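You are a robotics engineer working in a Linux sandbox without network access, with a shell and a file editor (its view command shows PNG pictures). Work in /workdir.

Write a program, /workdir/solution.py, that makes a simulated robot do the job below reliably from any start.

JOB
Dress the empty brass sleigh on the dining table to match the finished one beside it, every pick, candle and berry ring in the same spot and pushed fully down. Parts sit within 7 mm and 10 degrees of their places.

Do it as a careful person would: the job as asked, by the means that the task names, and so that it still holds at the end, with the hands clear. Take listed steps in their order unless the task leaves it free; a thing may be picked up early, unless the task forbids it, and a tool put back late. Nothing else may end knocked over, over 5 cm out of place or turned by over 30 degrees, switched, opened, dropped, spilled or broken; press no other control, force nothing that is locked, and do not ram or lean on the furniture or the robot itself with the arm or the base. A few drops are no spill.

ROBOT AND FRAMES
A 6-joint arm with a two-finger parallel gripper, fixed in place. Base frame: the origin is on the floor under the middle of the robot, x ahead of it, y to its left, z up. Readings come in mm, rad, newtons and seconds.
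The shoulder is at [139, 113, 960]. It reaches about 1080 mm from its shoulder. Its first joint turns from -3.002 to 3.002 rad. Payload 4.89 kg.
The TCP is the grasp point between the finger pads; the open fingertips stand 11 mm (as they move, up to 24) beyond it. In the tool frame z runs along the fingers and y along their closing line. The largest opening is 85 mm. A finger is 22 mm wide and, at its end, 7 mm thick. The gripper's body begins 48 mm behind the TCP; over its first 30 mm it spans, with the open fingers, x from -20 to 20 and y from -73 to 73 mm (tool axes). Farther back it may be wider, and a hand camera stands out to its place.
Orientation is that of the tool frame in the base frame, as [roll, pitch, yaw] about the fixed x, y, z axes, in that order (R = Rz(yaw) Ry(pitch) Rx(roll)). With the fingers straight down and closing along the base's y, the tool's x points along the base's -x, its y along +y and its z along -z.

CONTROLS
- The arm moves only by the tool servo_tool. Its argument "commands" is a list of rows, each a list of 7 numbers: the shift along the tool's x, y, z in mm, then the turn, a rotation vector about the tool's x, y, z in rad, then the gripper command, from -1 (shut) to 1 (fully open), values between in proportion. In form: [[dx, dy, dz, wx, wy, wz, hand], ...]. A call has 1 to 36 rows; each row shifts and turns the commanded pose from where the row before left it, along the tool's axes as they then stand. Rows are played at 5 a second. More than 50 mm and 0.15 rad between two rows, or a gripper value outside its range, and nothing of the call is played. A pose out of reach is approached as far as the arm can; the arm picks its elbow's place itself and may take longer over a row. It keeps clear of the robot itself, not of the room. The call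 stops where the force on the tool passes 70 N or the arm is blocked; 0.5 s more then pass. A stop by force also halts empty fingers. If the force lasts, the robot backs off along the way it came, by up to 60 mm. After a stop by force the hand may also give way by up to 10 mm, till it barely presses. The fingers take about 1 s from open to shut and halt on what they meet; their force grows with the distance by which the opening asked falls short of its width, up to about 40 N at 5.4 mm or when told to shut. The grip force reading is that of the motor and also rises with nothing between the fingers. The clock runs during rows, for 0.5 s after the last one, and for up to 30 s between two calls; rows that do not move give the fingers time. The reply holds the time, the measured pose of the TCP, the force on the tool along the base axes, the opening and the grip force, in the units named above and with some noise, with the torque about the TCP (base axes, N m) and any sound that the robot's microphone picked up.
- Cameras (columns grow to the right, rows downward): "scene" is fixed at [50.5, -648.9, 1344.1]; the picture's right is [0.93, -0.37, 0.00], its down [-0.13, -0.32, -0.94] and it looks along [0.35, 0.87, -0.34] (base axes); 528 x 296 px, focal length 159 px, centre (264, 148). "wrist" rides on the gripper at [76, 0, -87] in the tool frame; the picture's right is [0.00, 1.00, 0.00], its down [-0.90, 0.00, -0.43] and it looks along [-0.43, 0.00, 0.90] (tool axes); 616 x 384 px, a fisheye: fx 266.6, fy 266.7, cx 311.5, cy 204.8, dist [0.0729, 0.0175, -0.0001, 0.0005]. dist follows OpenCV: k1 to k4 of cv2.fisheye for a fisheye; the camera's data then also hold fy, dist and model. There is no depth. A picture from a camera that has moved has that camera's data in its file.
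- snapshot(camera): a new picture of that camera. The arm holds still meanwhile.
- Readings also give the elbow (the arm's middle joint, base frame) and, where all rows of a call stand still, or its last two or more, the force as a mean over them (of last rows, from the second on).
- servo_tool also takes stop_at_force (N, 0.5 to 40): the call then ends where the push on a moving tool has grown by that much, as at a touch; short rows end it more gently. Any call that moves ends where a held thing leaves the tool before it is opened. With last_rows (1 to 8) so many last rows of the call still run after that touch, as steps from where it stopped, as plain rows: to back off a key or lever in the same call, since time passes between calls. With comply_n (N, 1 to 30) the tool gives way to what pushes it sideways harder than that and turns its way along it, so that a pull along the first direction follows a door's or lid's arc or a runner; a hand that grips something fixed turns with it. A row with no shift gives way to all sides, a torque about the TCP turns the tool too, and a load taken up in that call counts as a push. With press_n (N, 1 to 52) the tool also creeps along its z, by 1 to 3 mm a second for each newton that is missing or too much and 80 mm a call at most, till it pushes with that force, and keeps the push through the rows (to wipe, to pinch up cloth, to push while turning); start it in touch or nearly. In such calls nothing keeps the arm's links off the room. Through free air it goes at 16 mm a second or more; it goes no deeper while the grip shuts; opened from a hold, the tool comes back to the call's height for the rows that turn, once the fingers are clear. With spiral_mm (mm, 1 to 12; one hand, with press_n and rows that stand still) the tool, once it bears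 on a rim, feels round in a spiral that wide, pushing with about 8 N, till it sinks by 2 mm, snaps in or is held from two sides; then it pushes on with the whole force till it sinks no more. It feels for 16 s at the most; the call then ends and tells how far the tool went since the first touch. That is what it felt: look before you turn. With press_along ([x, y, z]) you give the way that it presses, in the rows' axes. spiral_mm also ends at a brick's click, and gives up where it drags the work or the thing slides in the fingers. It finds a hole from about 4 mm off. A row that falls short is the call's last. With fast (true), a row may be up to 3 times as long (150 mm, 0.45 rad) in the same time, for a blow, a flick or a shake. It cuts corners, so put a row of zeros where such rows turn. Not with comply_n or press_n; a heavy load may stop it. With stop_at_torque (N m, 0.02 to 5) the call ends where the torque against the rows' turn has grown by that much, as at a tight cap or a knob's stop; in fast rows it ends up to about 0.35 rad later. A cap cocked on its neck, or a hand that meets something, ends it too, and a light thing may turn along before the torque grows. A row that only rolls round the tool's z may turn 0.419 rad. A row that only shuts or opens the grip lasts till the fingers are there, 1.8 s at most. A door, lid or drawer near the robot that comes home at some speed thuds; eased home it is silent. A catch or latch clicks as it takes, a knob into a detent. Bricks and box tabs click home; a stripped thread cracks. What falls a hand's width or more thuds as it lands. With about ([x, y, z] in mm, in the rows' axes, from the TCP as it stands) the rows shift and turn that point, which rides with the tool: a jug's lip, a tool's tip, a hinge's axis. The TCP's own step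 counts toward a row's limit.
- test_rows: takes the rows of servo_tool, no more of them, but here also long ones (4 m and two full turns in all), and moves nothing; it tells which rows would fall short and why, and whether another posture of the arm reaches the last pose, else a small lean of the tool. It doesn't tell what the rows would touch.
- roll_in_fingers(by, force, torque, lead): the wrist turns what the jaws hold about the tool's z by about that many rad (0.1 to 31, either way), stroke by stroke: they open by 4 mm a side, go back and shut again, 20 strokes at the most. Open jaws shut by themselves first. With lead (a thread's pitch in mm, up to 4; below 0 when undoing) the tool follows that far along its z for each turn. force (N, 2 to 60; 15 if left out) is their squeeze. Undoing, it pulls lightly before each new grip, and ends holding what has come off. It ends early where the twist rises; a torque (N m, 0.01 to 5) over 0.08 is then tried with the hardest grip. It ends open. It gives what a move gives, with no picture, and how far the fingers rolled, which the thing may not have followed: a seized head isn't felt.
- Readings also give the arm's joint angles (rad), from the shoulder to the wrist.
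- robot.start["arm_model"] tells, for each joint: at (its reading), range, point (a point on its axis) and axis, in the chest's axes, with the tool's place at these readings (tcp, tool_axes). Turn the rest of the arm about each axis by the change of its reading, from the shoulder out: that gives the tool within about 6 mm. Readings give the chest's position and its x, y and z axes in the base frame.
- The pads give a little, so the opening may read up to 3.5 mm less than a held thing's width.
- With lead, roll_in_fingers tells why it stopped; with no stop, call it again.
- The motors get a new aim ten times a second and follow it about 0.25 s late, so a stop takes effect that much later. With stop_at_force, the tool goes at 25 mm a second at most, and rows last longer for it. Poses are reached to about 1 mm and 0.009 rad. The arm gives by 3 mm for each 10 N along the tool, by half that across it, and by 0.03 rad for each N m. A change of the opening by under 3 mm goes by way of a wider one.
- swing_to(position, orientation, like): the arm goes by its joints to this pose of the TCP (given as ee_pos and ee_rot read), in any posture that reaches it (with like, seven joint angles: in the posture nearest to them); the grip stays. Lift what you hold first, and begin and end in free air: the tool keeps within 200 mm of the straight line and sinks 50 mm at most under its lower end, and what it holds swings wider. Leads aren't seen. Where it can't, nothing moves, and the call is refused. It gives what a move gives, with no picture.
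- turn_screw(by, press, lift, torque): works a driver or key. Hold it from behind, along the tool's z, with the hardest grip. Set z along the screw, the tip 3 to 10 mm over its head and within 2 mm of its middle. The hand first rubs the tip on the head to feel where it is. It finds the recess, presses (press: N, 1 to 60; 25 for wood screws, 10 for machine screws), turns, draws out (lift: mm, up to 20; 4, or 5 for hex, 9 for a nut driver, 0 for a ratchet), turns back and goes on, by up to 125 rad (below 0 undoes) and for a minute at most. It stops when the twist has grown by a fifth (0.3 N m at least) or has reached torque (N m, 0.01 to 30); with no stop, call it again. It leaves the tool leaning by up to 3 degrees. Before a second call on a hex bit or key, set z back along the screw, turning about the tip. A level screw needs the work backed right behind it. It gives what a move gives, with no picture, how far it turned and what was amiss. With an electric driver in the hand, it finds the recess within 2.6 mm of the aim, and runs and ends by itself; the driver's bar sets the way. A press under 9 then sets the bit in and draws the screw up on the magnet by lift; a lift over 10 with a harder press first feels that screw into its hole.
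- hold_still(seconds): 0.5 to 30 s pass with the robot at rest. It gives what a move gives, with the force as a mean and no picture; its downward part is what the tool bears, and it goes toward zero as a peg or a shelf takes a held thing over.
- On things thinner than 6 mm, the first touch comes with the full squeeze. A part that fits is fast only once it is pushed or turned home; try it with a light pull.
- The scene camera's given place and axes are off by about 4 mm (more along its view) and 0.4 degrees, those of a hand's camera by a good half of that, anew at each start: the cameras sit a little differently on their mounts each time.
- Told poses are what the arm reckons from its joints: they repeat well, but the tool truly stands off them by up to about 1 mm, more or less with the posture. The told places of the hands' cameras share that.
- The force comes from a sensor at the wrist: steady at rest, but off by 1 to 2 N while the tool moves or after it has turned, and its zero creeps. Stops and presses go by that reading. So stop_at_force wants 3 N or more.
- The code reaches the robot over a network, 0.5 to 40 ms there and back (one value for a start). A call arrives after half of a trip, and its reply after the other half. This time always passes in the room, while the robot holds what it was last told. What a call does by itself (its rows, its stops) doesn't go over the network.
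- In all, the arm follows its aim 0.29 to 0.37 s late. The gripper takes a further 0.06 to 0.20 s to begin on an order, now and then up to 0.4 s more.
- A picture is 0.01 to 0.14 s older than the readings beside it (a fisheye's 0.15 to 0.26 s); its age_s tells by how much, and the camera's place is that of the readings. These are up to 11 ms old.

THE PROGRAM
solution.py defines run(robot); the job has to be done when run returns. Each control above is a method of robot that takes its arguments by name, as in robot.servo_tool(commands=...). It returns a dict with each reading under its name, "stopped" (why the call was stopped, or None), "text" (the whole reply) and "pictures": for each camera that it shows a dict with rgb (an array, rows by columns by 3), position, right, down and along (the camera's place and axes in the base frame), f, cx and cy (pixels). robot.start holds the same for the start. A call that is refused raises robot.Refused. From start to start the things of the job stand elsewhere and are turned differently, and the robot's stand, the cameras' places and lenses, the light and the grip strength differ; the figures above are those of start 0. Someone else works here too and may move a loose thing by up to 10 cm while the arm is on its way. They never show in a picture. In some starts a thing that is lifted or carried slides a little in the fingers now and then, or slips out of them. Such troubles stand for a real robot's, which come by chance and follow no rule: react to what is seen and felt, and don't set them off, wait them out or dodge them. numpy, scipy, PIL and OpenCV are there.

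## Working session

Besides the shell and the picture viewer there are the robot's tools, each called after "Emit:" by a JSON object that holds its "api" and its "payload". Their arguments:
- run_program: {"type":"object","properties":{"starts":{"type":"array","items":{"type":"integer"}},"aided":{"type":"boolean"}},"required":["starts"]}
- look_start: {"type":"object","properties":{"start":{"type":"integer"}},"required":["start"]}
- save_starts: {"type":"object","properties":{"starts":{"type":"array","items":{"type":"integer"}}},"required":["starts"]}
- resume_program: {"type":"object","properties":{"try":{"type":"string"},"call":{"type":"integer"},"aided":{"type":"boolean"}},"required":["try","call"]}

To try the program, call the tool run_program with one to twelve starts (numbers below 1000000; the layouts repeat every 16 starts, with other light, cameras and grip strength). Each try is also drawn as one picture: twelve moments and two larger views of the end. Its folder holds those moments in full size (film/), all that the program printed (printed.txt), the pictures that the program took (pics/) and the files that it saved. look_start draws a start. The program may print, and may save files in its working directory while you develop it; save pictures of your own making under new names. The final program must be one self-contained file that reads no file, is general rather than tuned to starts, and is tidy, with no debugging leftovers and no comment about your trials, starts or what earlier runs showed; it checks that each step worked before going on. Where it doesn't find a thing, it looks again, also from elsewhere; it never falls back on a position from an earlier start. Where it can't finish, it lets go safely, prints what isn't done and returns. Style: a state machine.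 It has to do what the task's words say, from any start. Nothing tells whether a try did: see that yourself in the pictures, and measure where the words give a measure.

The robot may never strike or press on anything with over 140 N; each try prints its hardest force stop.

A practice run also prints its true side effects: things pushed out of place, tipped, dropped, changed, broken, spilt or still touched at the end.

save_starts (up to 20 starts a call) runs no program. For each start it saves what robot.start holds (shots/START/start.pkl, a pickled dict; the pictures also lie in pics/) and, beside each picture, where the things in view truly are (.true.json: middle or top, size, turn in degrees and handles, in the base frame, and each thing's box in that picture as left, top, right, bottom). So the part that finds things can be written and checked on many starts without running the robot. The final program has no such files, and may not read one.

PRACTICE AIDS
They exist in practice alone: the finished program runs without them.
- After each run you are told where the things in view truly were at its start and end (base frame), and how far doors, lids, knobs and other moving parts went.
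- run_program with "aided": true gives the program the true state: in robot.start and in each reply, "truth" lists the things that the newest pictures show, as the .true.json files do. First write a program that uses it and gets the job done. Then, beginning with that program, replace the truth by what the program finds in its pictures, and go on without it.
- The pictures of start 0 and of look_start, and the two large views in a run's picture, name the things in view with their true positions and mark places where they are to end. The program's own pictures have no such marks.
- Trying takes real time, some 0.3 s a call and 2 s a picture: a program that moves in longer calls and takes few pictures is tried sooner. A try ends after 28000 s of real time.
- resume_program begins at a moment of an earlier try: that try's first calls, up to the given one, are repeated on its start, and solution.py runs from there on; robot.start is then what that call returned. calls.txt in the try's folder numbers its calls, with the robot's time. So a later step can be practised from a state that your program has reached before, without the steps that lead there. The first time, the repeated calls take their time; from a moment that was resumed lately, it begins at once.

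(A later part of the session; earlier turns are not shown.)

Emit:
{"api": "run_program", "payload": {"starts": [3,7,8,10,11,12,13,14], "aided": true}}

```text
start 3: the program ran to its end; ended at 641 s after 410 calls; force stops 0; side effects: none; picture: runs/012_start3/film.png
truly, at the start (base frame, mm): brass sleigh middle [886.0, -292.0, 822.0], turned -85.0 degrees; poinsettia pick middle [731.0, 110.0, 797.0], turned -96.0 degrees; poinsettia pick middle [722.0, 30.0, 797.0], turned -96.0 degrees; berry spike middle [810.0, 136.0, 835.0], turned -96.0 degrees; berry spike middle [794.0, -13.0, 835.0], turned -96.0 degrees; snowy fir pick middle [884.0, 128.0, 842.0], turned -96.0 degrees; short taper middle [801.0, 62.0, 819.0], turned -96.0 degrees; short taper middle [876.0, 54.0, 819.0], turned -96.0 degrees; snowy fir pick middle [869.0, -21.0, 842.0], turned -96.0 degrees; candle cup middle [734.0, -92.0, 790.0], turned -91.0 degrees; candle cup middle [733.0, -159.0, 790.0], turned -91.0 degrees; cone pick middle [732.0, -226.0, 804.0], turned -91.0 degrees; ball pick middle [730.0, -293.0, 800.0], turned -91.0 degrees; ball pick middle [729.0, -360.0, 800.0], turned -91.0 degrees; reindeer pick middle [728.0, -429.0, 813.0], turned -91.0 degrees; berry ring middle [756.0, -593.0, 765.0], turned 17.0 degrees
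truly, at the end (base frame, mm): brass sleigh middle [886.0, -292.0, 822.0], turned -85.0 degrees; poinsettia pick middle [847.0, -172.0, 830.0], turned -84.0 degrees; poinsettia pick middle [860.0, -316.0, 830.0], turned -85.0 degrees; berry spike middle [913.0, -265.0, 868.0], turned -134.0 degrees; berry spike middle [915.0, -310.0, 868.0], turned -123.0 degrees; snowy fir pick middle [904.0, -169.0, 875.0], turned -118.0 degrees; short taper middle [921.0, -358.0, 881.0], turned -141.0 degrees; short taper middle [907.0, -215.0, 881.0], turned -101.0 degrees; snowy fir pick middle [926.0, -408.0, 875.0], turned -126.0 degrees; candle cup middle [907.0, -215.0, 822.0], turned -105.0 degrees; candle cup middle [921.0, -359.0, 822.0], turned -132.0 degrees; cone pick middle [855.0, -268.0, 836.0], turned -91.0 degrees; ball pick middle [851.0, -220.0, 832.0], turned -32.0 degrees; ball pick middle [865.0, -364.0, 832.0], turned -146.0 degrees; reindeer pick middle [869.0, -413.0, 846.0], turned -85.0 degrees; berry ring middle [921.0, -358.0, 852.0], turned 51.0 degrees
done [] ['search:berry ring']

start 7: the program ran to its end; ended at 635 s after 404 calls; force stops 0; side effects: none; picture: runs/012_start7/film.png
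truly, at the start (base frame, mm): brass sleigh middle [857.0, -232.0, 822.0], turned -86.0 degrees; poinsettia pick middle [752.0, 144.0, 797.0], turned -99.0 degrees; poinsettia pick middle [739.0, 65.0, 797.0], turned -99.0 degrees; berry spike middle [832.0, 165.0, 835.0], turned -99.0 degrees; berry spike middle [808.0, 17.0, 835.0], turned -99.0 degrees; snowy fir pick middle [906.0, 153.0, 842.0], turned -99.0 degrees; short taper middle [819.0, 92.0, 819.0], turned -99.0 degrees; short taper middle [893.0, 80.0, 819.0], turned -99.0 degrees; snowy fir pick middle [882.0, 5.0, 842.0], turned -99.0 degrees; candle cup middle [696.0, -109.0, 790.0], turned -88.0 degrees; candle cup middle [699.0, -176.0, 790.0], turned -88.0 degrees; cone pick middle [701.0, -243.0, 804.0], turned -88.0 degrees; ball pick middle [703.0, -310.0, 800.0], turned -88.0 degrees; ball pick middle [706.0, -377.0, 800.0], turned -88.0 degrees; reindeer pick middle [708.0, -445.0, 813.0], turned -88.0 degrees; berry ring middle [706.0, -507.0, 765.0], turned 167.0 degrees
truly, at the end (base frame, mm): brass sleigh middle [857.0, -232.0, 822.0], turned -86.0 degrees; poinsettia pick middle [820.0, -112.0, 830.0], turned -85.0 degrees; poinsettia pick middle [831.0, -255.0, 830.0], turned -85.0 degrees; berry spike middle [884.0, -204.0, 868.0], turned -133.0 degrees; berry spike middle [886.0, -251.0, 868.0], turned -123.0 degrees; snowy fir pick middle [877.0, -109.0, 875.0], turned -119.0 degrees; short taper middle [888.0, -298.0, 881.0], turned -139.0 degrees; short taper middle [879.0, -155.0, 881.0], turned -109.0 degrees; snowy fir pick middle [896.0, -344.0, 874.0], turned -121.0 degrees; candle cup middle [879.0, -155.0, 822.0], turned -90.0 degrees; candle cup middle [890.0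, -299.0, 823.0], turned -80.0 degrees; cone pick middle [827.0, -207.0, 836.0], turned -78.0 degrees; ball pick middle [823.0, -159.0, 832.0], turned -20.0 degrees; ball pick middle [835.0, -303.0, 832.0], turned -134.0 degrees; reindeer pick middle [838.0, -352.0, 846.0], turned -87.0 degrees; berry ring middle [878.0, -155.0, 852.0], turned 151.0 degrees
done [] ['fetch']

start 8: the program ran to its end; ended at 663 s after 416 calls; force stops 0; side effects: none; picture: runs/012_start8/film.png
truly, at the start (base frame, mm): brass sleigh middle [904.0, -220.0, 822.0], turned -93.0 degrees; poinsettia pick middle [809.0, 150.0, 797.0], turned -90.0 degrees; poinsettia pick middle [809.0, 70.0, 797.0], turned -90.0 degrees; berry spike middle [885.0, 185.0, 835.0], turned -90.0 degrees; berry spike middle [885.0, 35.0, 835.0], turned -90.0 degrees; snowy fir pick middle [960.0, 185.0, 842.0], turned -90.0 degrees; short taper middle [884.0, 111.0, 819.0], turned -90.0 degrees; short taper middle [959.0, 111.0, 819.0], turned -90.0 degrees; snowy fir pick middle [960.0, 35.0, 842.0], turned -90.0 degrees; candle cup middle [764.0, -33.0, 790.0], turned -91.0 degrees; candle cup middle [763.0, -100.0, 790.0], turned -91.0 degrees; cone pick middle [762.0, -167.0, 804.0], turned -91.0 degrees; ball pick middle [761.0, -234.0, 800.0], turned -91.0 degrees; ball pick middle [760.0, -301.0, 800.0], turned -91.0 degrees; reindeer pick middle [760.0, -369.0, 813.0], turned -91.0 degrees; berry ring middle [748.0, -489.0, 765.0], turned -24.0 degrees
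truly, at the end (base frame, mm): brass sleigh middle [904.0, -220.0, 822.0], turned -93.0 degrees; poinsettia pick middle [882.0, -96.0, 830.0], turned -93.0 degrees; poinsettia pick middle [874.0, -240.0, 830.0], turned -93.0 degrees; berry spike middle [931.0, -195.0, 868.0], turned -142.0 degrees; berry spike middle [930.0, -245.0, 868.0], turned -119.0 degrees; snowy fir pick middle [938.0, -101.0, 875.0], turned -118.0 degrees; short taper middle [928.0, -291.0, 881.0], turned -114.0 degrees; short taper middle [935.0, -147.0, 881.0], turned -107.0 degrees; snowy fir pick middle [924.0, -341.0, 875.0], turned -124.0 degrees; candle cup middle [936.0, -147.0, 822.0], turned -112.0 degrees; cone pick middle [877.0, -192.0, 836.0], turned -97.0 degrees; ball pick middle [880.0, -144.0, 832.0], turned -38.0 degrees; ball pick middle [872.0, -288.0, 832.0], turned -152.0 degrees; reindeer pick middle [869.0, -337.0, 846.0], turned -94.0 degrees; berry ring middle [934.0, -147.0, 852.0], turned 13.0 degrees; berry ring middle [928.0, -291.0, 852.0], turned -84.0 degrees
done [] ['search:reindeer']

start 10: the program ran to its end; ended at 837 s after 554 calls; force stops 0; side effects: sl navy on the floor; picture: runs/012_start10/film.png
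truly, at the start (base frame, mm): brass sleigh middle [854.0, -340.0, 822.0], turned -98.0 degrees; poinsettia pick middle [751.0, 75.0, 797.0], turned -98.0 degrees; poinsettia pick middle [739.0, -4.0, 797.0], turned -98.0 degrees; berry spike middle [831.0, 98.0, 835.0], turned -98.0 degrees; berry spike middle [809.0, -50.0, 835.0], turned -98.0 degrees; snowy fir pick middle [905.0, 87.0, 842.0], turned -98.0 degrees; short taper middle [819.0, 25.0, 819.0], turned -98.0 degrees; short taper middle [893.0, 14.0, 819.0], turned -98.0 degrees; snowy fir pick middle [883.0, -61.0, 842.0], turned -98.0 degrees; candle cup middle [728.0, -121.0, 790.0], turned -90.0 degrees; candle cup middle [728.0, -188.0, 790.0], turned -90.0 degrees; cone pick middle [728.0, -255.0, 804.0], turned -90.0 degrees; ball pick middle [728.0, -322.0, 800.0], turned -90.0 degrees; ball pick middle [728.0, -389.0, 800.0], turned -90.0 degrees; reindeer pick middle [729.0, -458.0, 813.0], turned -90.0 degrees; berry ring middle [717.0, -530.0, 765.0], turned -28.0 degrees
truly, at the end (base frame, mm): brass sleigh middle [854.0, -340.0, 822.0], turned -98.0 degrees; poinsettia pick middle [842.0, -214.0, 830.0], turned -97.0 degrees; poinsettia pick middle [824.0, -357.0, 830.0], turned -98.0 degrees; berry spike middle [885.0, -318.0, 868.0], turned -148.0 degrees; berry spike middle [877.0, -365.0, 868.0], turned -139.0 degrees; snowy fir pick middle [898.0, -223.0, 875.0], turned -133.0 degrees; short taper middle [872.0, -412.0, 881.0], turned -155.0 degrees; short taper middle [891.0, -270.0, 881.0], turned -116.0 degrees; snowy fir pick middle [866.0, -461.0, 875.0], turned -138.0 degrees; candle cup middle [891.0, -269.0, 822.0], turned -119.0 degrees; candle cup middle [872.0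, -412.0, 822.0], turned -143.0 degrees; cone pick middle [830.0, -309.0, 836.0], turned -104.0 degrees; ball pick middle [450.0, -303.0, 13.0], turned -101.0 degrees; ball pick middle [817.0, -404.0, 832.0], turned -165.0 degrees; reindeer pick middle [810.0, -453.0, 846.0], turned -98.0 degrees; berry ring middle [889.0, -270.0, 852.0], turned -74.0 degrees
done [('blue ball', 4)] ['search:blue ball', 'search:blue ball', 'search:blue ball', 'search:blue ball', 'search:blue ball']

start 11: the program ran to its end; ended at 673 s after 426 calls; force stops 0; side effects: none; picture: runs/012_start11/film.png
truly, at the start (base frame, mm): brass sleigh middle [838.0, -238.0, 822.0], turned -95.0 degrees; poinsettia pick middle [705.0, 101.0, 797.0], turned -86.0 degrees; poinsettia pick middle [711.0, 21.0, 797.0], turned -86.0 degrees; berry spike middle [779.0, 141.0, 835.0], turned -86.0 degrees; berry spike middle [788.0, -9.0, 835.0], turned -86.0 degrees; snowy fir pick middle [853.0, 146.0, 842.0], turned -86.0 degrees; short taper middle [783.0, 67.0, 819.0], turned -86.0 degrees; short taper middle [858.0, 72.0, 819.0], turned -86.0 degrees; snowy fir pick middle [864.0, -4.0, 842.0], turned -86.0 degrees; candle cup middle [704.0, -93.0, 790.0], turned -87.0 degrees; candle cup middle [707.0, -160.0, 790.0], turned -87.0 degrees; cone pick middle [710.0, -227.0, 804.0], turned -87.0 degrees; ball pick middle [713.0, -293.0, 800.0], turned -87.0 degrees; ball pick middle [716.0, -360.0, 800.0], turned -87.0 degrees; reindeer pick middle [720.0, -429.0, 813.0], turned -87.0 degrees; berry ring middle [848.0, -462.0, 765.0], turned 84.0 degrees
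truly, at the end (base frame, mm): brass sleigh middle [838.0, -238.0, 822.0], turned -95.0 degrees; poinsettia pick middle [821.0, -113.0, 830.0], turned -94.0 degrees; poinsettia pick middle [808.0, -256.0, 830.0], turned -94.0 degrees; berry spike middle [868.0, -214.0, 868.0], turned -131.0 degrees; berry spike middle [866.0, -262.0, 868.0], turned -117.0 degrees; snowy fir pick middle [878.0, -120.0, 874.0], turned -116.0 degrees; short taper middle [860.0, -309.0, 881.0], turned -119.0 degrees; short taper middle [872.0, -165.0, 881.0], turned -103.0 degrees; snowy fir pick middle [858.0, -359.0, 874.0], turned -121.0 degrees; candle cup middle [872.0, -166.0, 822.0], turned -102.0 degrees; candle cup middle [860.0, -309.0, 822.0], turned -96.0 degrees; cone pick middle [813.0, -209.0, 836.0], turned -88.0 degrees; ball pick middle [816.0, -161.0, 832.0], turned -32.0 degrees; ball pick middle [805.0, -304.0, 832.0], turned -146.0 degrees; reindeer pick middle [800.0, -353.0, 845.0], turned -96.0 degrees; berry ring middle [871.0, -166.0, 852.0], turned -149.0 degrees
done [] ['fetch', 'search:reindeer']

start 12: the program ran to its end; ended at 1052 s after 672 calls; force stops 0; side effects: none; picture: runs/012_start12/film.png
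truly, at the start (base frame, mm): brass sleigh middle [838.0, -239.0, 822.0], turned -85.0 degrees; poinsettia pick middle [692.0, 129.0, 797.0], turned -89.0 degrees; poinsettia pick middle [694.0, 49.0, 797.0], turned -89.0 degrees; berry spike middle [767.0, 165.0, 835.0], turned -89.0 degrees; berry spike middle [770.0, 16.0, 835.0], turned -89.0 degrees; snowy fir pick middle [843.0, 167.0, 842.0], turned -89.0 degrees; short taper middle [768.0, 91.0, 819.0], turned -89.0 degrees; short taper middle [843.0, 93.0, 819.0], turned -89.0 degrees; snowy fir pick middle [846.0, 17.0, 842.0], turned -89.0 degrees; candle cup middle [720.0, -83.0, 790.0], turned -90.0 degrees; candle cup middle [720.0, -150.0, 790.0], turned -90.0 degrees; cone pick middle [720.0, -217.0, 804.0], turned -90.0 degrees; ball pick middle [720.0, -284.0, 800.0], turned -90.0 degrees; ball pick middle [720.0, -351.0, 800.0], turned -90.0 degrees; reindeer pick middle [720.0, -419.0, 813.0], turned -90.0 degrees; berry ring middle [756.0, -496.0, 765.0], turned -100.0 degrees
truly, at the end (base frame, mm): brass sleigh middle [838.0, -239.0, 822.0], turned -85.0 degrees; poinsettia pick middle [799.0, -119.0, 830.0], turned -88.0 degrees; poinsettia pick middle [812.0, -262.0, 830.0], turned -86.0 degrees; berry spike middle [863.0, -209.0, 868.0], turned -126.0 degrees; berry spike middle [870.0, -258.0, 868.0], turned -112.0 degrees; snowy fir pick middle [841.0, 168.0, 842.0], turned -89.0 degrees; short taper middle [873.0, -305.0, 881.0], turned -107.0 degrees; short taper middle [859.0, -162.0, 881.0], turned -96.0 degrees; snowy fir pick middle [900.0, 22.0, 784.0], turned -77.0 degrees; candle cup middle [859.0, -162.0, 822.0], turned -103.0 degrees; candle cup middle [872.0, -305.0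, 822.0], turned -89.0 degrees; cone pick middle [808.0, -215.0, 836.0], turned -84.0 degrees; ball pick middle [803.0, -166.0, 832.0], turned -26.0 degrees; ball pick middle [816.0, -310.0, 832.0], turned -30.0 degrees; reindeer pick middle [821.0, -359.0, 845.0], turned -85.0 degrees; berry ring middle [859.0, -161.0, 852.0], turned -124.0 degrees
done [('fir', 6), ('fir', 11)] ['search:berry ring', 'search:fir', 'search:fir', 'search:fir', 'search:fir', 'search:fir', 'search:fir', 'search:fir', 'search:fir', 'search:fir', 'search:fir']

start 13: the program ran to its end; ended at 1113 s after 672 calls; force stops 0; side effects: none; picture: runs/012_start13/film.png
truly, at the start (base frame, mm): brass sleigh middle [830.0, -240.0, 822.0], turned 95.0 degrees; poinsettia pick middle [668.0, 147.0, 797.0], turned -85.0 degrees; poinsettia pick middle [675.0, 68.0, 797.0], turned -85.0 degrees; berry spike middle [741.0, 188.0, 835.0], turned -85.0 degrees; berry spike middle [753.0, 39.0, 835.0], turned -85.0 degrees; snowy fir pick middle [816.0, 194.0, 842.0], turned -85.0 degrees; short taper middle [746.0, 114.0, 819.0], turned -85.0 degrees; short taper middle [821.0, 120.0, 819.0], turned -85.0 degrees; snowy fir pick middle [829.0, 45.0, 842.0], turned -85.0 degrees; candle cup middle [673.0, -42.0, 790.0], turned -85.0 degrees; candle cup middle [679.0, -108.0, 790.0], turned -85.0 degrees; cone pick middle [684.0, -175.0, 804.0], turned -85.0 degrees; ball pick middle [690.0, -242.0, 800.0], turned -85.0 degrees; ball pick middle [695.0, -309.0, 800.0], turned -85.0 degrees; reindeer pick middle [701.0, -377.0, 813.0], turned -85.0 degrees; berry ring middle [670.0, -445.0, 765.0], turned -90.0 degrees
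truly, at the end (base frame, mm): brass sleigh middle [830.0, -240.0, 822.0], turned 95.0 degrees; poinsettia pick middle [870.0, -359.0, 830.0], turned 93.0 degrees; poinsettia pick middle [856.0, -216.0, 830.0], turned 92.0 degrees; berry spike middle [804.0, -269.0, 868.0], turned -114.0 degrees; berry spike middle [802.0, -222.0, 868.0], turned -103.0 degrees; snowy fir pick middle [815.0, -366.0, 875.0], turned -122.0 degrees; short taper middle [795.0, -173.0, 881.0], turned -107.0 degrees; short taper middle [809.0, -317.0, 881.0], turned -89.0 degrees; snowy fir pick middle [793.0, -126.0, 875.0], turned -94.0 degrees; candle cup middle [809.0, -317.0, 822.0], turned -108.0 degrees; candle cup middle [795.0, -174.0, 822.0], turned -88.0 degrees; cone pick middle [861.0, -264.0, 836.0], turned -92.0 degrees; ball pick middle [865.0, -311.0, 832.0], turned -128.0 degrees; ball pick middle [851.0, -168.0, 832.0], turned -57.0 degrees; reindeer pick middle [699.0, -374.0, 813.0], turned -175.0 degrees; berry ring middle [670.0, -445.0, 765.0], turned -90.0 degrees
done [('reindeer', 0), ('berry ring', 7), ('berry ring', 10)] ['search:reindeer', 'search:reindeer', 'search:reindeer', 'search:reindeer', 'search:reindeer', 'search:berry ring', 'fetch', 'fetch', 'fetch', 'fetch', 'fetch', 'fetch', 'fetch', 'fetch', 'fetch']

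start 14: the program ran to its end; ended at 632 s after 406 calls; force stops 0; side effects: none; picture: runs/012_start14/film.png
truly, at the start (base frame, mm): brass sleigh middle [784.0, -303.0, 822.0], turned -88.0 degrees; poinsettia pick middle [646.0, 54.0, 797.0], turned -87.0 degrees; poinsettia pick middle [649.0, -26.0, 797.0], turned -87.0 degrees; berry spike middle [720.0, 92.0, 835.0], turned -87.0 degrees; berry spike middle [726.0, -58.0, 835.0], turned -87.0 degrees; snowy fir pick middle [795.0, 95.0, 842.0], turned -87.0 degrees; short taper middle [722.0, 18.0, 819.0], turned -87.0 degrees; short taper middle [797.0, 21.0, 819.0], turned -87.0 degrees; snowy fir pick middle [802.0, -55.0, 842.0], turned -87.0 degrees; candle cup middle [655.0, -162.0, 790.0], turned -89.0 degrees; candle cup middle [656.0, -229.0, 790.0], turned -89.0 degrees; cone pick middle [658.0, -296.0, 804.0], turned -89.0 degrees; ball pick middle [659.0, -363.0, 800.0], turned -89.0 degrees; ball pick middle [660.0, -430.0, 800.0], turned -89.0 degrees; reindeer pick middle [661.0, -499.0, 813.0], turned -89.0 degrees; berry ring middle [614.0, -580.0, 765.0], turned -179.0 degrees
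truly, at the end (base frame, mm): brass sleigh middle [784.0, -302.0, 822.0], turned -88.0 degrees; poinsettia pick middle [752.0, -180.0, 830.0], turned -88.0 degrees; poinsettia pick middle [757.0, -324.0, 830.0], turned -88.0 degrees; berry spike middle [812.0, -276.0, 868.0], turned -138.0 degrees; berry spike middle [812.0, -323.0, 868.0], turned -113.0 degrees; snowy fir pick middle [810.0, -179.0, 875.0], turned -111.0 degrees; short taper middle [814.0, -371.0, 881.0], turned -107.0 degrees; short taper middle [809.0, -227.0, 881.0], turned -99.0 degrees; snowy fir pick middle [817.0, -420.0, 875.0], turned -117.0 degrees; candle cup middle [809.0, -227.0, 822.0], turned -97.0 degrees; candle cup middle [814.0, -371.0, 822.0], turned -90.0 degrees; cone pick middle [755.0, -277.0, 836.0], turned -85.0 degrees; ball pick middle [753.0, -229.0, 832.0], turned -27.0 degrees; ball pick middle [759.0, -372.0, 832.0], turned -140.0 degrees; reindeer pick middle [759.0, -422.0, 846.0], turned -89.0 degrees; berry ring middle [808.0, -227.0, 852.0], turned -136.0 degrees
done [] ['search:reindeer']
```

```bash
cd /workdir; f(){ cut -c1-185 | sed 's/stopped in row.*/STOP/; s/T \[[^]]*\] //'; }; n=$(grep -n "^approach blue" runs/012_start10/log.txt | head -1 | cut -d: -f1); sed -n "$n,$((n+22))p" runs/012_start10/log.txt | f; grep -n heard runs/012_start1[02]/log.txt | f; echo; n=$(grep -n "^approach fir" runs/012_start12/log.txt | head -1 | cut -d: -f1); sed -n "$n,$((n+16))p" runs/012_start12/log.txt | f; grep "^sight fir\|^rack again" runs/012_start12/log.txt | f | head -8
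```

```text
approach blue ball 4 [30.0, -7.11, 37.38, 6.0] 6.0 2.34
  # 305 travel<locate t 485.3 [829.8, -310.0, 913.2] [-3.142, 0.522, 3.011] F [0.6, 0.0, -1.1] w 40.9 0.1  
  # 306 travel<locate t 486.6 [728.1, -325.1, 912.9] [3.136, 0.524, 3.014] F [0.7, 0.3, -0.5] w 40.9 0.0  
  # 307 travel<locate t 489.7 [728.4, -324.3, 867.3] [-3.138, 0.52, 3.02] F [-0.3, -0.7, 0.4] w 40.9 0.0  ['mean force: [-0.48, -0.43, 0.41]']
  # 308 grip<locate t 491.4 [728.4, -323.9, 866.4] [-3.138, 0.52, 3.02] F [-0.8, -0.1, 0.3] w 52.1 0.1  ['mean force: [-0.66, -0.36, 0.32]']
  pic 77 locate
sight blue ball 0.93 [728.26, -324.34, 765.3] [730.76, -324.84, 765.3]
  # 310 take<grasp t 492.4 [730.4, -324.3, 866.4] [-3.138, 0.52, 3.02] F [-0.9, -0.3, 0.8] w 52.1 0.2  
  # 311 take<grasp t 495.0 [731.4, -324.4, 822.2] [-3.138, 0.52, 3.02] F [0.4, 0.1, -0.4] w 52.1 0.1  
  pic 78 take<grasp
  # 313 grip<take t 496.8 [731.4, -324.4, 822.4] [-3.138, 0.52, 3.02] F [0.3, 0.5, 0.3] w 35.6 38.2  ['mean force: [0.02, 0.37, -0.02]']
  # 314 grasp t 498.5 [731.0, -324.4, 854.7] [-3.138, 0.52, 3.02] F [0.2, 0.0, -1.2] w 35.6 38.1  
  # 315 travel<carry t 499.6 [731.0, -324.9, 914.4] [-3.14, 0.52, 3.02] F [0.3, 0.1, -0.9] w 35.6 38.0  
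  # 316 travel<carry t 501.8 [835.6, -262.3, 915.7] [-3.136, 0.525, -2.487] F [-2.4, -1.9, -0.2] w 35.6 37.9  
  # 317 travel<carry t 503.5 [835.6, -263.5, 902.2] [-3.142, 0.522, -2.489] F [0.2, 0.0, 0.5] w 35.6 37.9  ['mean force: [0.52, 0.02, 0.54]']
  pic 79 carry
track 3 3 [854.12, -337.95, 823.0] -7.68
  # 319 align t 505.5 [835.5, -263.5, 889.4] [-3.142, 0.522, -2.489] F [0.0, 0.0, -0.1] w 35.6 37.7  ['mean force: [0.12, -0.07, -0.04]']
  pic 80 align
track 3 3 [854.28, -337.47, 823.0] -7.53
align blue ball target [836.0, -262.35, 831.93] exp [836.11, -263.37, 832.66] seen [835.12, -263.57, 832.66]
  # 321 insert t 507.1 [836.5, -262.6, 880.3] [-3.142, 0.522, -2.489] F [0.7, -0.2, -0.1] w 35.6 38.2  
  # 322 insert t 508.5 [836.3, -262.8, 874.5] [-3.142, 0.52, -2.489] F [-0.1, 0.0, 0.3] w 35.6 38.3 STOP
runs/012_start10/log.txt:552:  # 392 grip<let_go t 590.6 [730.7, -324.7, 836.3] [-3.135, 0.524, 3.019] F [-0.2, 0.1, -0.3] w 52.1 0.1  ['mean force: [-0.23, 0.12
runs/012_start10/log.txt:553:  # 393 let_go<put_back t 592.3 [731.4, -324.3, 866.3] [-3.135, 0.522, 3.019] F [-0.5, 0.1, -1.1] w 52.1 0.1  ['heard: thud']
runs/012_start12/log.txt:487:  # 380 grip<let_go t 638.7 [848.6, 20.6, 937.3] [-3.141, 0.529, -2.559] F [-0.5, -0.1, -0.3] w 46.4 0.1  ['mean force: [-0.46, -0.04

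approach fir 6 [30.0, 33.05, 5.41, 6.0] 6.0 6.0
  # 226 travel<locate t 357.2 [862.1, -211.4, 978.7] [-3.141, 0.527, -3.14] F [0.3, 1.0, -1.7] w 23.7 0.0  
  # 227 travel<locate t 359.2 [846.2, 16.0, 978.7] [-3.14, 0.525, -2.562] F [0.4, 2.8, -3.0] w 23.7 0.2  
  # 228 travel<locate t 361.5 [846.2, 15.9, 949.9] [-3.142, 0.525, -2.564] F [-0.6, 0.6, 0.4] w 23.7 0.1  ['mean force: [-0.52, 0.37, 0.27]']
  # 229 grip<locate t 363.1 [846.2, 15.9, 949.9] [-3.142, 0.525, -2.564] F [-0.7, 0.5, 0.1] w 46.7 0.2  ['mean force: [-0.64, 0.39, 0.22]']
  pic 58 locate
sight fir 0.76 [846.34, 15.9, 765.3] [848.84, 16.4, 765.3]
  # 231 take<grasp t 364.1 [848.7, 16.0, 949.7] [-3.142, 0.525, -2.564] F [-0.8, 0.8, 0.1] w 46.7 0.0  
  # 232 take<grasp t 366.7 [850.1, 16.5, 905.7] [-3.142, 0.525, -2.564] F [-0.3, -0.8, 0.3] w 46.7 0.0  
  pic 59 take<grasp
  # 234 grip<take t 368.6 [850.0, 16.7, 905.8] [3.14, 0.526, -2.565] F [0.6, -0.1, 0.2] w 27.5 21.6  ['mean force: [0.39, -0.39, 0.23]']
  # 235 grasp t 370.3 [849.7, 16.8, 938.0] [-3.142, 0.527, -2.564] F [0.2, -0.4, -1.1] w 27.5 21.3  
  # 236 travel<carry t 372.0 [849.5, 17.0, 1092.4] [-3.142, 0.525, -2.564] F [-0.1, -1.3, -0.2] w 27.5 21.5  
  # 237 travel<carry t 375.1 [879.4, -353.0, 1091.7] [-3.138, 0.522, -3.049] F [1.1, -2.4, 1.4] w 27.5 21.5  
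  # 238 travel<carry t 380.1 [880.0, -352.7, 995.3] [3.134, 0.518, -3.054] F [-1.0, 0.0, 0.4] w 27.2 22.1  ['mean force: [-0.86, -0.03, 0.1]']
  pic 60 carry
track 3 1 [839.0, -236.25, 823.0] 5.41
rack again Frame(origin=array([769.20543303,  89.63459149, 765.3       ]), yaw=np.float64(1.4113437004324478)) Frame(origin=array([769.20543303,  89.63459149, 765.3       ]), yaw=np.flo
rack again Frame(origin=array([ 722.01673947, -250.31465304,  765.3       ]), yaw=np.float64(0.28757956180028377)) Frame(origin=array([ 722.01673947, -250.31465304,  765.3       ]), yaw
sight fir 0.76 [846.34, 15.9, 765.3] [848.84, 16.4, 765.3]
rack again Frame(origin=array([769.20543303,  89.63459149, 765.3       ]), yaw=np.float64(1.4113437004324478)) Frame(origin=array([769.20543303,  89.63459149, 765.3       ]), yaw=np.flo
rack again Frame(origin=array([ 722.01673947, -250.31465304,  765.3       ]), yaw=np.float64(0.28757956180028377)) Frame(origin=array([ 722.01673947, -250.31465304,  765.3       ]), yaw
sight fir 0.71 [848.84, 16.4, 765.3] [849.34, 15.4, 765.3]
rack again Frame(origin=array([769.20543303,  89.63459149, 765.3       ]), yaw=np.float64(1.4113437004324478)) Frame(origin=array([769.20543303,  89.63459149, 765.3       ]), yaw=np.flo
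rack again Frame(origin=array([ 722.01673947, -250.31465304,  765.3       ]), yaw=np.float64(0.28757956180028377)) Frame(origin=array([ 722.01673947, -250.31465304,  765.3       ]), yaw
```

```bash
cd /workdir && f(){ cut -c1-185 | sed 's/stopped in row.*/STOP/; s/T \[[^]]*\] //'; }; for s in 13 8; do n=$(grep -n "^approach reindeer" runs/012_start$s/log.txt | head -1 | cut -d: -f1); sed -n "$n,$((n+(s==13?28:14)))p" runs/012_start$s/log.txt | f; echo; done; grep "^fetch" runs/012_start*/log.txt | f | head -5
```

```text
approach reindeer 0 [30.0, 5.26, 5.7, 6.0] 6.0 6.0
  # 24 travel<locate t 35.0 [726.3, 96.0, 933.1] [-3.138, 0.262, -2.793] F [0.2, 0.0, -0.5] w 85.3 0.1  
  # 25 travel<locate t 38.6 [702.3, -373.9, 932.3] [3.14, 0.525, -3.047] F [-0.2, -0.2, -1.0] w 85.3 0.1  
  # 26 travel<locate t 41.8 [701.9, -373.9, 882.4] [-3.141, 0.525, -3.054] F [0.0, 0.1, 1.0] w 85.3 0.0  ['mean force: [0.04, 0.14, 0.87]']
  # 27 grip<locate t 43.6 [701.9, -373.8, 882.4] [-3.141, 0.524, -3.054] F [-0.2, 0.0, 0.9] w 51.3 0.1  ['mean force: [0.02, 0.17, 1.0]']
  pic 10 locate
sight reindeer 0.79 [701.92, -373.66, 765.3] [701.92, -375.66, 765.3]
  # 29 travel<twist t 44.6 [701.8, -373.5, 898.4] [3.141, 0.525, -3.055] F [0.4, 0.1, 0.3] w 51.3 0.1  
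  # 30 travel<twist t 46.3 [701.9, -375.4, 897.0] [-3.138, 0.0, -3.048] F [0.8, 0.3, 1.2] w 51.3 0.1  
  # 31 travel<twist t 47.9 [702.0, -375.6, 882.6] [3.138, -0.005, -3.047] F [-0.4, 0.2, 0.6] w 51.3 0.0  ['mean force: [-0.53, 0.25, 0.24]']
  # 32 take<twist t 48.7 [702.0, -375.6, 882.6] [3.138, -0.005, -3.047] F [-0.6, 0.3, 0.4] w 51.3 0.0  
  # 33 take<twist t 51.5 [702.0, -375.6, 837.6] [3.136, -0.007, -3.047] F [-0.3, -0.2, -0.3] w 51.3 0.0  
  # 34 grip<take t 53.1 [702.0, -375.6, 837.7] [3.136, -0.007, -3.047] F [0.0, 0.4, 0.1] w 34.8 22.4  ['mean force: [-0.17, 0.23, 0.05]']
  # 35 twist t 56.7 [701.2, -375.7, 837.7] [3.14, 0.002, 1.665] F [0.5, 0.0, -0.6] w 34.8 21.5  
  # 36 grip<let_go t 58.3 [701.2, -375.7, 837.8] [3.14, 0.002, 1.665] F [0.9, -0.3, -0.7] w 51.6 0.0  ['mean force: [0.87, -0.03, -0.82]']
  # 37 let_go<twist t 59.9 [701.1, -375.5, 867.2] [3.14, 0.002, 1.665] F [0.4, 0.0, -1.4] w 51.6 0.1  
approach reindeer 0 [30.0, 5.26, 5.7, 6.0] 6.0 6.0
  # 38 travel<locate t 60.8 [701.4, -375.6, 901.3] [3.14, 0.002, 1.665] F [0.7, 0.0, -0.4] w 51.6 0.0  
  # 39 travel<locate t 64.7 [702.6, -375.6, 882.1] [3.141, 0.527, -3.054] F [-1.1, 0.2, -0.9] w 51.6 0.0  ['mean force: [-0.97, 0.25, -0.94]']
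  # 40 grip<locate t 65.9 [702.6, -375.7, 882.2] [3.141, 0.527, -3.054] F [-0.8, 0.1, -0.8] w 51.6 0.1  ['mean force: [-0.98, 0.12, -0.87]']
  pic 11 locate
sight reindeer 0.63 [701.92, -375.66, 765.3] [700.42, -375.16, 765.3]
  # 42 travel<twist t 66.7 [702.2, -375.5, 898.4] [3.141, 0.527, -3.054] F [-0.8, -0.6, -1.1] w 51.6 0.1  
  # 43 travel<twist t 68.7 [700.2, -375.4, 882.3] [-3.138, -0.002, -3.051] F [-0.4, -0.3, 1.3] w 51.6 0.1  ['mean force: [-0.54, -0.3, 1.0]']
  # 44 take<twist t 69.5 [700.2, -375.4, 882.4] [-3.138, -0.002, -3.051] F [-0.3, -0.5, 1.1] w 51.6 0.1  
  # 45 take<twist t 72.4 [700.8, -375.1, 837.1] [-3.138, -0.002, -3.051] F [0.6, 0.8, 0.4] w 51.6 0.1  
  # 46 grip<take t 74.6 [700.8, -375.1, 837.2] [-3.138, -0.002, -3.051] F [0.4, 0.6, 0.3] w 13.6 21.9  ['mean force: [0.44, 0.63, 0.3]']
  # 47 grip<let_go t 76.4 [700.8, -375.1, 837.2] [-3.138, -0.002, -3.051] F [0.2, 0.6, 0.4] w 51.6 0.1  ['mean force: [0.25, 0.56, 0.17]']
  # 48 let_go<take t 78.0 [700.9, -375.0, 867.1] [-3.138, -0.002, -3.051] F [0.4, 0.0, -0.3] w 51.6 0.1  

approach reindeer 0 [30.0, -0.25, -3.19, 6.0] 6.0 6.0
  # 261 travel<locate t 419.6 [938.4, -101.7, 990.7] [3.135, 0.524, 3.082] F [-0.2, 0.1, -0.5] w 35.9 0.1  
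  # 262 travel<locate t 422.4 [762.4, -368.6, 991.2] [3.14, 0.525, 3.133] F [0.2, 0.1, -0.4] w 35.9 0.1  
  # 263 travel<locate t 427.9 [762.5, -369.4, 883.9] [-3.138, 0.527, -3.14] F [-0.1, 0.3, 0.2] w 35.9 0.1 STOP
SEARCH
  # 264 travel<rise t 429.4 [762.8, -369.6, 999.9] [-3.138, 0.527, -3.14] F [0.3, 0.0, 0.6] w 35.9 0.1  
  # 265 travel<rise t 431.1 [639.8, -369.3, 1000.3] [-3.141, 0.262, 3.141] F [-0.3, -0.2, 0.0] w 35.9 0.1  
  # 266 travel<rise t 432.8 [639.8, -369.3, 1079.5] [3.14, 0.26, 3.141] F [-1.0, 0.2, -0.2] w 35.9 0.1  ['mean force: [-0.86, 0.31, 0.39]']
  # 267 grip<rise t 434.7 [639.8, -369.3, 1079.5] [3.14, 0.26, 3.141] F [-1.0, 0.2, 0.0] w 85.3 0.0  ['mean force: [-1.0, 0.02, -0.01]']
  # 268 look_from<search t 438.0 [731.6, -18.4, 1049.6] [3.14, 0.26, 3.141] F [-0.3, -0.3, 0.7] w 85.3 0.1  ['mean force: [-0.27, 0.15, 0.35]']
  pic 67 look_from<search
  # 270 look_from<search t 440.2 [732.4, -168.9, 1050.6] [-3.137, 0.267, -3.14] F [-0.5, -0.1, 0.0] w 85.3 0.1  ['mean force: [-0.45, -0.18, 0.48]']
  pic 68 look_from<search
  # 272 look_from<search t 442.3 [732.0, -319.4, 1049.8] [-3.141, 0.26, -3.14] F [-0.6, -0.3, 0.9] w 85.3 0.1  ['mean force: [-0.38, -0.32, 0.52]']
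  pic 69 look_from<search

runs/012_start11/log.txt:fetch [849.81, -464.09, 760.0] 15 -90.0 4.5 [710.49, -577.78, 760.0] 0.0
runs/012_start13/log.txt:fetch [690.4, -510.55, 760.0] 30 40.0 0.21 [692.32, -494.34, 760.0] -40.0
runs/012_start13/log.txt:fetch [692.01, -494.43, 760.0] 20 30.0 1.23 [692.32, -494.34, 760.0] 30.0
runs/012_start13/log.txt:fetch [691.73, -494.15, 760.0] 30 -40.0 1.24 [692.32, -494.34, 760.0] -40.0
runs/012_start13/log.txt:fetch [692.74, -493.53, 760.0] 10 20.0 1.48 [692.32, -494.34, 760.0] 20.0
```

```bash
cd /workdir && ls && cat mk.sh && wc -l src/*.py && cat src/a_head.py src/b_geo.py
```

```text
ba.py
data.py
dev.py
devlib.py
e.py
exp1.py
exp2.py
expbase.py
geo.py
lib.py
log.txt
mk.sh
mont.py
pics
runs
sh.py
shots
solution.py
src
src_v1
start0
t1.py
t10.py
t11.py
t12.py
t13.py
t14.py
t15.py
t16.py
t17.py
t18.py
t19.py
t2.py
t20.py
t21.py
t3.py
t4.py
t5.py
t6.py
t7.py
t8.py
t9.py
v
x1.py
x2.py
x3.py
#!/bin/bash
cat src/*.py "$@" > solution.py; python3 -c "import ast;ast.parse(open('solution.py').read())"
   93 src/a_head.py
  165 src/b_geo.py
   56 src/c_hand.py
   94 src/d_foam.py
   89 src/e_plan.py
  161 src/f_parts.py
  422 src/j_job.py
 1080 total
"""Dress the empty brass sleigh so that it matches the finished one beside it.

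Lengths are in mm and in the base frame, angles in degrees, forces in newtons.
"""
from collections import Counter
from dataclasses import dataclass
from itertools import product

import cv2
import numpy as np
from scipy.optimize import least_squares, linear_sum_assignment
from scipy.spatial.transform import Rotation

UP = np.array([0.0, 0.0, 1.0])

# Heights of the table, the racks and the sleigh's foam.
TABLE = 760.0
RACK_FLOOR = 765.3
RACK_TOP = 788.0
FOAM = 823.0
HOLE_MOUTH = 821.7
HOLE_FLOOR = 798.0

# The holes in the sleigh's own frame: x across it, y toward its tall back.
HOLES = np.array(list(product((-28.0, 28.0), np.arange(-120.0, 121.0, 48.0))))
EYELET_RADIUS = 5.5
STEM_RADIUS = 2.8


@dataclass(frozen=True)
class Kind:
    """A sort of part. Heights count from its foot, the lower end of its axis."""
    name: str
    count: int
    colour: str
    outline: tuple  # pairs of height and radius
    grip: float  # height at which the TCP holds it
    width: float  # opening that holds it there
    mouth: float = HOLE_MOUTH  # where its foot meets what takes it
    seat: float = HOLE_FLOOR  # where its foot is when it is fully down
    facing: bool = False  # whether its turn shows
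    coloured: tuple = None  # outline of what has its colour, if that is not all of its head

    def slices(self, step=4.0, seen=False):
        """Heights and radii of the whole part, or of what shows in its colour."""
        heights, radii = zip(*(seen and self.coloured or self.outline))
        levels = np.union1d(heights, np.arange(heights[0], heights[-1], step))
        radii = np.interp(levels, heights, radii)
        keep = radii > (3 if seen and self.colour != "gold" else 0)
        return levels[keep], radii[keep]


BALL = ((0, 3), (31, 3), (33, 6), (35, 10), (41, 15.6), (50, 18), (59, 15.6), (65, 10), (68, 3.5))
CUP = Kind("candle cup", 2, "gold", ((0, 3), (24, 3), (25, 13.5), (49, 13.5)), 54, 27,
           coloured=((29, 13), (50, 13)))
TAPER = Kind("taper", 2, "blue", ((0, 9), (98, 9), (108, 3.1)), 85, 18, mouth=847, seat=827)
TAPER_END = Kind("taper's end", 0, "blue", ((3, 8.7), (24, 8.7)), 0, 0)
RING = Kind("berry ring", 2, "wreath", ((0, 18), (10, 18)), 26, 36, mouth=935, seat=847)
SPIKE = Kind("berry spike", 2, "gold", ((0, 3), (55, 3), (56, 8.5), (140, 8.5)), 135, 18)
FIR = Kind("fir", 2, "grey", ((0, 3), (47, 3), (58, 18), (75, 20), (110, 18), (153, 15)), 140, 30.5,
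           coloured=((48, 6), (60, 16), (75, 19), (105, 17), (130, 11), (135, 6), (153, 4)))
REINDEER = Kind("reindeer", 1, "gold", ((0, 3), (24, 3), (25, 15), (80, 18), (95, 18)), 72, 35, facing=True,
                coloured=((0, 3), (24, 3), (25, 14.5), (34, 14.5)))
CONE = Kind("cone", 1, "brown", ((0, 3), (29, 3), (40, 14), (52, 17), (65, 14), (77, 6)), 62, 35)
BLUE_BALL = Kind("blue ball", 1, "blue", BALL, 57, 36)
GOLD_BALL = Kind("gold ball", 1, "gold", BALL, 57, 36)
POINSETTIA = Kind("poinsettia", 2, "petal", ((0, 3), (48, 3), (52, 22.5), (64, 22.5)), 68, 45, facing=True,
                  coloured=((55, 18), (61, 18), (64, 8)))

# Within a row, what needs room for the fingers goes in before its neighbours.
ORDER = (CUP, TAPER, RING, SPIKE, FIR, REINDEER, CONE, BLUE_BALL, GOLD_BALL, POINSETTIA)

# The slots of the two racks in their own frames: x away from the robot, y to its left.
RAIL = np.array([(0, y) for y in np.linspace(167, -167, 6)])
BLOCK = np.array([(-75, 40), (-75, -40), (0, 75), (0, 0), (0, -75), (75, 75), (75, 0), (75, -75)], float)


@dataclass(eq=False)
class Part:
    kind: Kind
    foot: np.ndarray
    yaw: float = 0.0
    rack: int = None  # set while it stands in a rack
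    hole: int = None  # set once it is in the sleigh

    @property
    def hidden(self):
        """The height below which it does not show."""
        if self.hole is not None:
            return TAPER.mouth if self.kind is TAPER else FOAM
        return TABLE if self.rack is None else RACK_TOP


# ---------------------------------------------------------------- geometry

def turn(yaw):
    """Rotation about the vertical."""
    return Rotation.from_euler("z", yaw, degrees=True).as_matrix()


def attitude(yaw, tilt):
    """Tool rotation with level pads whose fingers lean by tilt toward yaw."""
    lean = Rotation.from_euler("y", -tilt, degrees=True).as_matrix()
    return turn(yaw) @ lean @ np.diag([-1.0, 1.0, -1.0])


def bearing(vector):
    return np.degrees(np.arctan2(vector[1], vector[0]))


def at(point, z):
    return np.array([point[0], point[1], z], float)


def apart(a, b):
    """Level distance."""
    return np.linalg.norm(np.asarray(a)[..., :2] - np.asarray(b)[..., :2], axis=-1)


def in_reach(position, rotation, spare=12.0):
    """Whether the upper arm and forearm can span to this tool pose."""
    wrist = position - 242 * rotation[:, 2] - [60, 0, 960]
    swing = np.radians(bearing(wrist)) - np.arcsin(min(1, 134 / np.hypot(*wrist[:2])))
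    side = np.array([-np.sin(swing), np.cos(swing), 0])
    link = np.cross(rotation[:, 2], side)
    span = wrist - 100 * link / np.linalg.norm(link) - 134 * side
    return np.linalg.norm(span) < 817 - spare


def ramp(value, low, high):
    return np.clip((value - low) / (high - low), 0, 1)


def true_edge(mask, rgb):
    """The mask, grown to where the colour is halfway between that inside and that outside it."""
    rgb = rgb.astype(np.float32)
    inside, outside = mask > 0.9, cv2.dilate(mask, np.ones((7, 7))) < 0.1
    fore, back = (cv2.blur(rgb * zone[..., None], (9, 9)) / (cv2.blur(np.float32(zone), (9, 9))[..., None] + 1e-6)
                  for zone in (inside, outside))
    share = ((rgb - back) * (fore - back)).sum(axis=-1) / (((fore - back) ** 2).sum(axis=-1) + 100)
    rim = ~inside & (cv2.dilate(np.uint8(inside), np.ones((5, 5))) > 0)
    return np.where(rim, np.clip(share, mask, 1), mask)


def colour_classes(rgb, wood):
    """How much each pixel looks like each material, from 0 to 1."""
    logs = np.log((cv2.GaussianBlur(rgb.astype(np.float32), (0, 0), 0.6) + 8) / (wood + 8)).astype(np.float32)
    light, red, blue = logs[..., 1], logs[..., 0] - logs[..., 1], logs[..., 2] - logs[..., 1]
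    neutral = ramp(blue, 0.1, 0.2) * ramp(blue, 0.6, 0.45) * ramp(red, -0.03, -0.1)
    green = ramp(red, -0.1, -0.2) * ramp(blue, 0.18, 0.1) * ramp(light, 0.1, -0.05)
    berry = ramp(red, 0.2, 0.35) * ramp(blue, -0.25, -0.1)
    return {
        "gold": ramp(blue, -0.1, -0.25),
        "petal": ramp(blue, -0.15, -0.8) * ramp(red, 0.16, 0.08),
        "blue": true_edge(ramp(blue, 0.45, 0.65), rgb),
        "brown": ramp(light, -0.7, -1.0) * ramp(red, -0.08, 0.0) * ramp(blue, -0.05, 0.05) * ramp(blue, 0.45, 0.3),
        "grey": neutral * ramp(light, 0.15, -0.1),
        "silver": neutral,
        "white": neutral * ramp(light, 0.0, 0.2),
        "wreath": np.maximum(green, berry),
    }


class View:
    """A picture of the wrist camera and the means to measure in it."""

    MOUNT = np.array([75.85, 0.0, -87.6])
    AXES = np.array([[0, 1, 0], [-0.9032, 0, -0.4293], [-0.4293, 0, 0.9032]])

    def __init__(self, picture, opening):
        self.rgb = picture["rgb"]
        self.opening = opening
        self.axes = Rotation.from_matrix(
            [picture["right"], picture["down"], picture["along"]]).as_matrix()
        self.rotation = self.axes.T @ self.AXES
        self.tcp = picture["position"] - self.rotation @ self.MOUNT
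        self.origin = np.array(picture["position"], float)
        self.focal = np.array([picture["f"], picture["fy"]])
        self.centre = np.array([picture["cx"], picture["cy"]])
        self.dist = picture["dist"]
        self.colours = None

    def calibrate(self, shift, wood):
        """Correct the camera's place, and sort the pixels by colour relative to the table's."""
        self.origin = self.tcp + self.rotation @ (self.MOUNT + shift)
        self.colours = colour_classes(self.rgb, wood)
        hand = hand_discs(self.opening)[:, :3]
        free = np.ones(self.rgb.shape[:2], np.uint8)
        for side in (-1, 1):
            finger = hand[(side * hand[:, 1] > 0) & (hand[:, 2] > -76) & (abs(hand[:, 0]) < 21)]
            knuckle = [(x, side * y, z) for x in (-19, 19) for y, z in ((7, -70), (self.opening / 2, -28))]
            for piece in (finger[finger[:, 2] > -30], np.vstack([finger[finger[:, 2] < -15], knuckle])):
                pixels = self.project(self.tcp + piece @ self.rotation.T).round().astype(np.int32)
                cv2.fillConvexPoly(free, cv2.convexHull(pixels), 0)
        self.colours["free"] = free.astype(np.float32)
        for name in self.colours:
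            self.colours[name] *= free
        return self

    def project(self, points):
        local = (points - self.origin) @ self.axes.T
        radius = np.hypot(local[..., 0], local[..., 1]) + 1e-9
        angle = np.arctan2(radius, local[..., 2])
        bent = angle * np.polyval([*self.dist[::-1], 1], angle ** 2)
        return self.centre + self.focal * local[..., :2] * (bent / radius)[..., None]

    def sample(self, points, image=None):
        """The image at a two-dimensional array of points in space."""
        pixels = self.project(points).astype(np.float32)
        image = self.rgb if image is None else image
        return cv2.remap(image.astype(np.float32), pixels, None, cv2.INTER_LINEAR)

    def slide(self, point, z):
        """Where the line of sight through a point passes a height."""
        sight = point - self.origin
        return self.origin + sight * (z - self.origin[2]) / sight[2]


def patch(centre, half, step, yaw=0.0):
    """A level grid of points; its rows advance along yaw, its columns to the left."""
    ahead, left = (np.arange(-round(h / step), round(h / step) + 1) * step for h in half)
    axes = turn(yaw)
    return centre + ahead[:, None, None] * axes[:, 0] + left[None, :, None] * axes[:, 1]


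def peak(score):
    return np.unravel_index(np.argmax(score), score.shape)


def table_colour(views):
    points = patch(np.array([800, -250, TABLE]), (130, 550), 6)
    pixels = np.concatenate([view.sample(points).reshape(-1, 3) for view in views]) + 1
    red, blue = pixels[:, 0] / pixels[:, 1], pixels[:, 2] / pixels[:, 1]
    return np.median(pixels[(abs(red - 1.27) < 0.15) & (abs(blue - 0.67) < 0.11)], axis=0)


def camera_shift(views):
    """How far the camera sits off its told place, from the open fingers' outline."""
    steady = np.percentile([v.rgb[..., 0] for v in views], 70, axis=0)
    view = views[0]
    applied = view.rotation.T @ (view.origin - view.tcp) - View.MOUNT
    flanks = [([-11, s * 42.5, z], [0, -s, 0], [0, 0, 1])
              for s in (-1, 1) for z in (-14, -10, -6, -2)]
    ends = [([9, s * y, 9.3], [0, 0, 1], [0, 1, 0]) for s in (-1, 1) for y in (45, 46, 47, 48)]
    edge, outward, along = np.transpose(np.array(flanks + ends, float), (1, 0, 2))
    shift = np.zeros(3)
    for reach in (9, 2):
        steps = np.arange(-reach, reach, 0.1)
        probes = (edge - shift)[:, None] + steps[:, None] * outward[:, None]
        rise = np.gradient(view.sample(view.tcp + (probes + applied) @ view.rotation.T, steady), axis=1)
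        seen = probes[np.arange(len(edge)), cv2.blur(rise, (9, 1)).argmax(axis=1)]
        normals = np.cross(seen - View.MOUNT, along)
        normals /= np.linalg.norm(normals, axis=1, keepdims=True)
        shift = least_squares(lambda s: ((edge - s - seen) * normals).sum(axis=1), shift,
                              loss="cauchy", f_scale=0.3).x
    return shift
```

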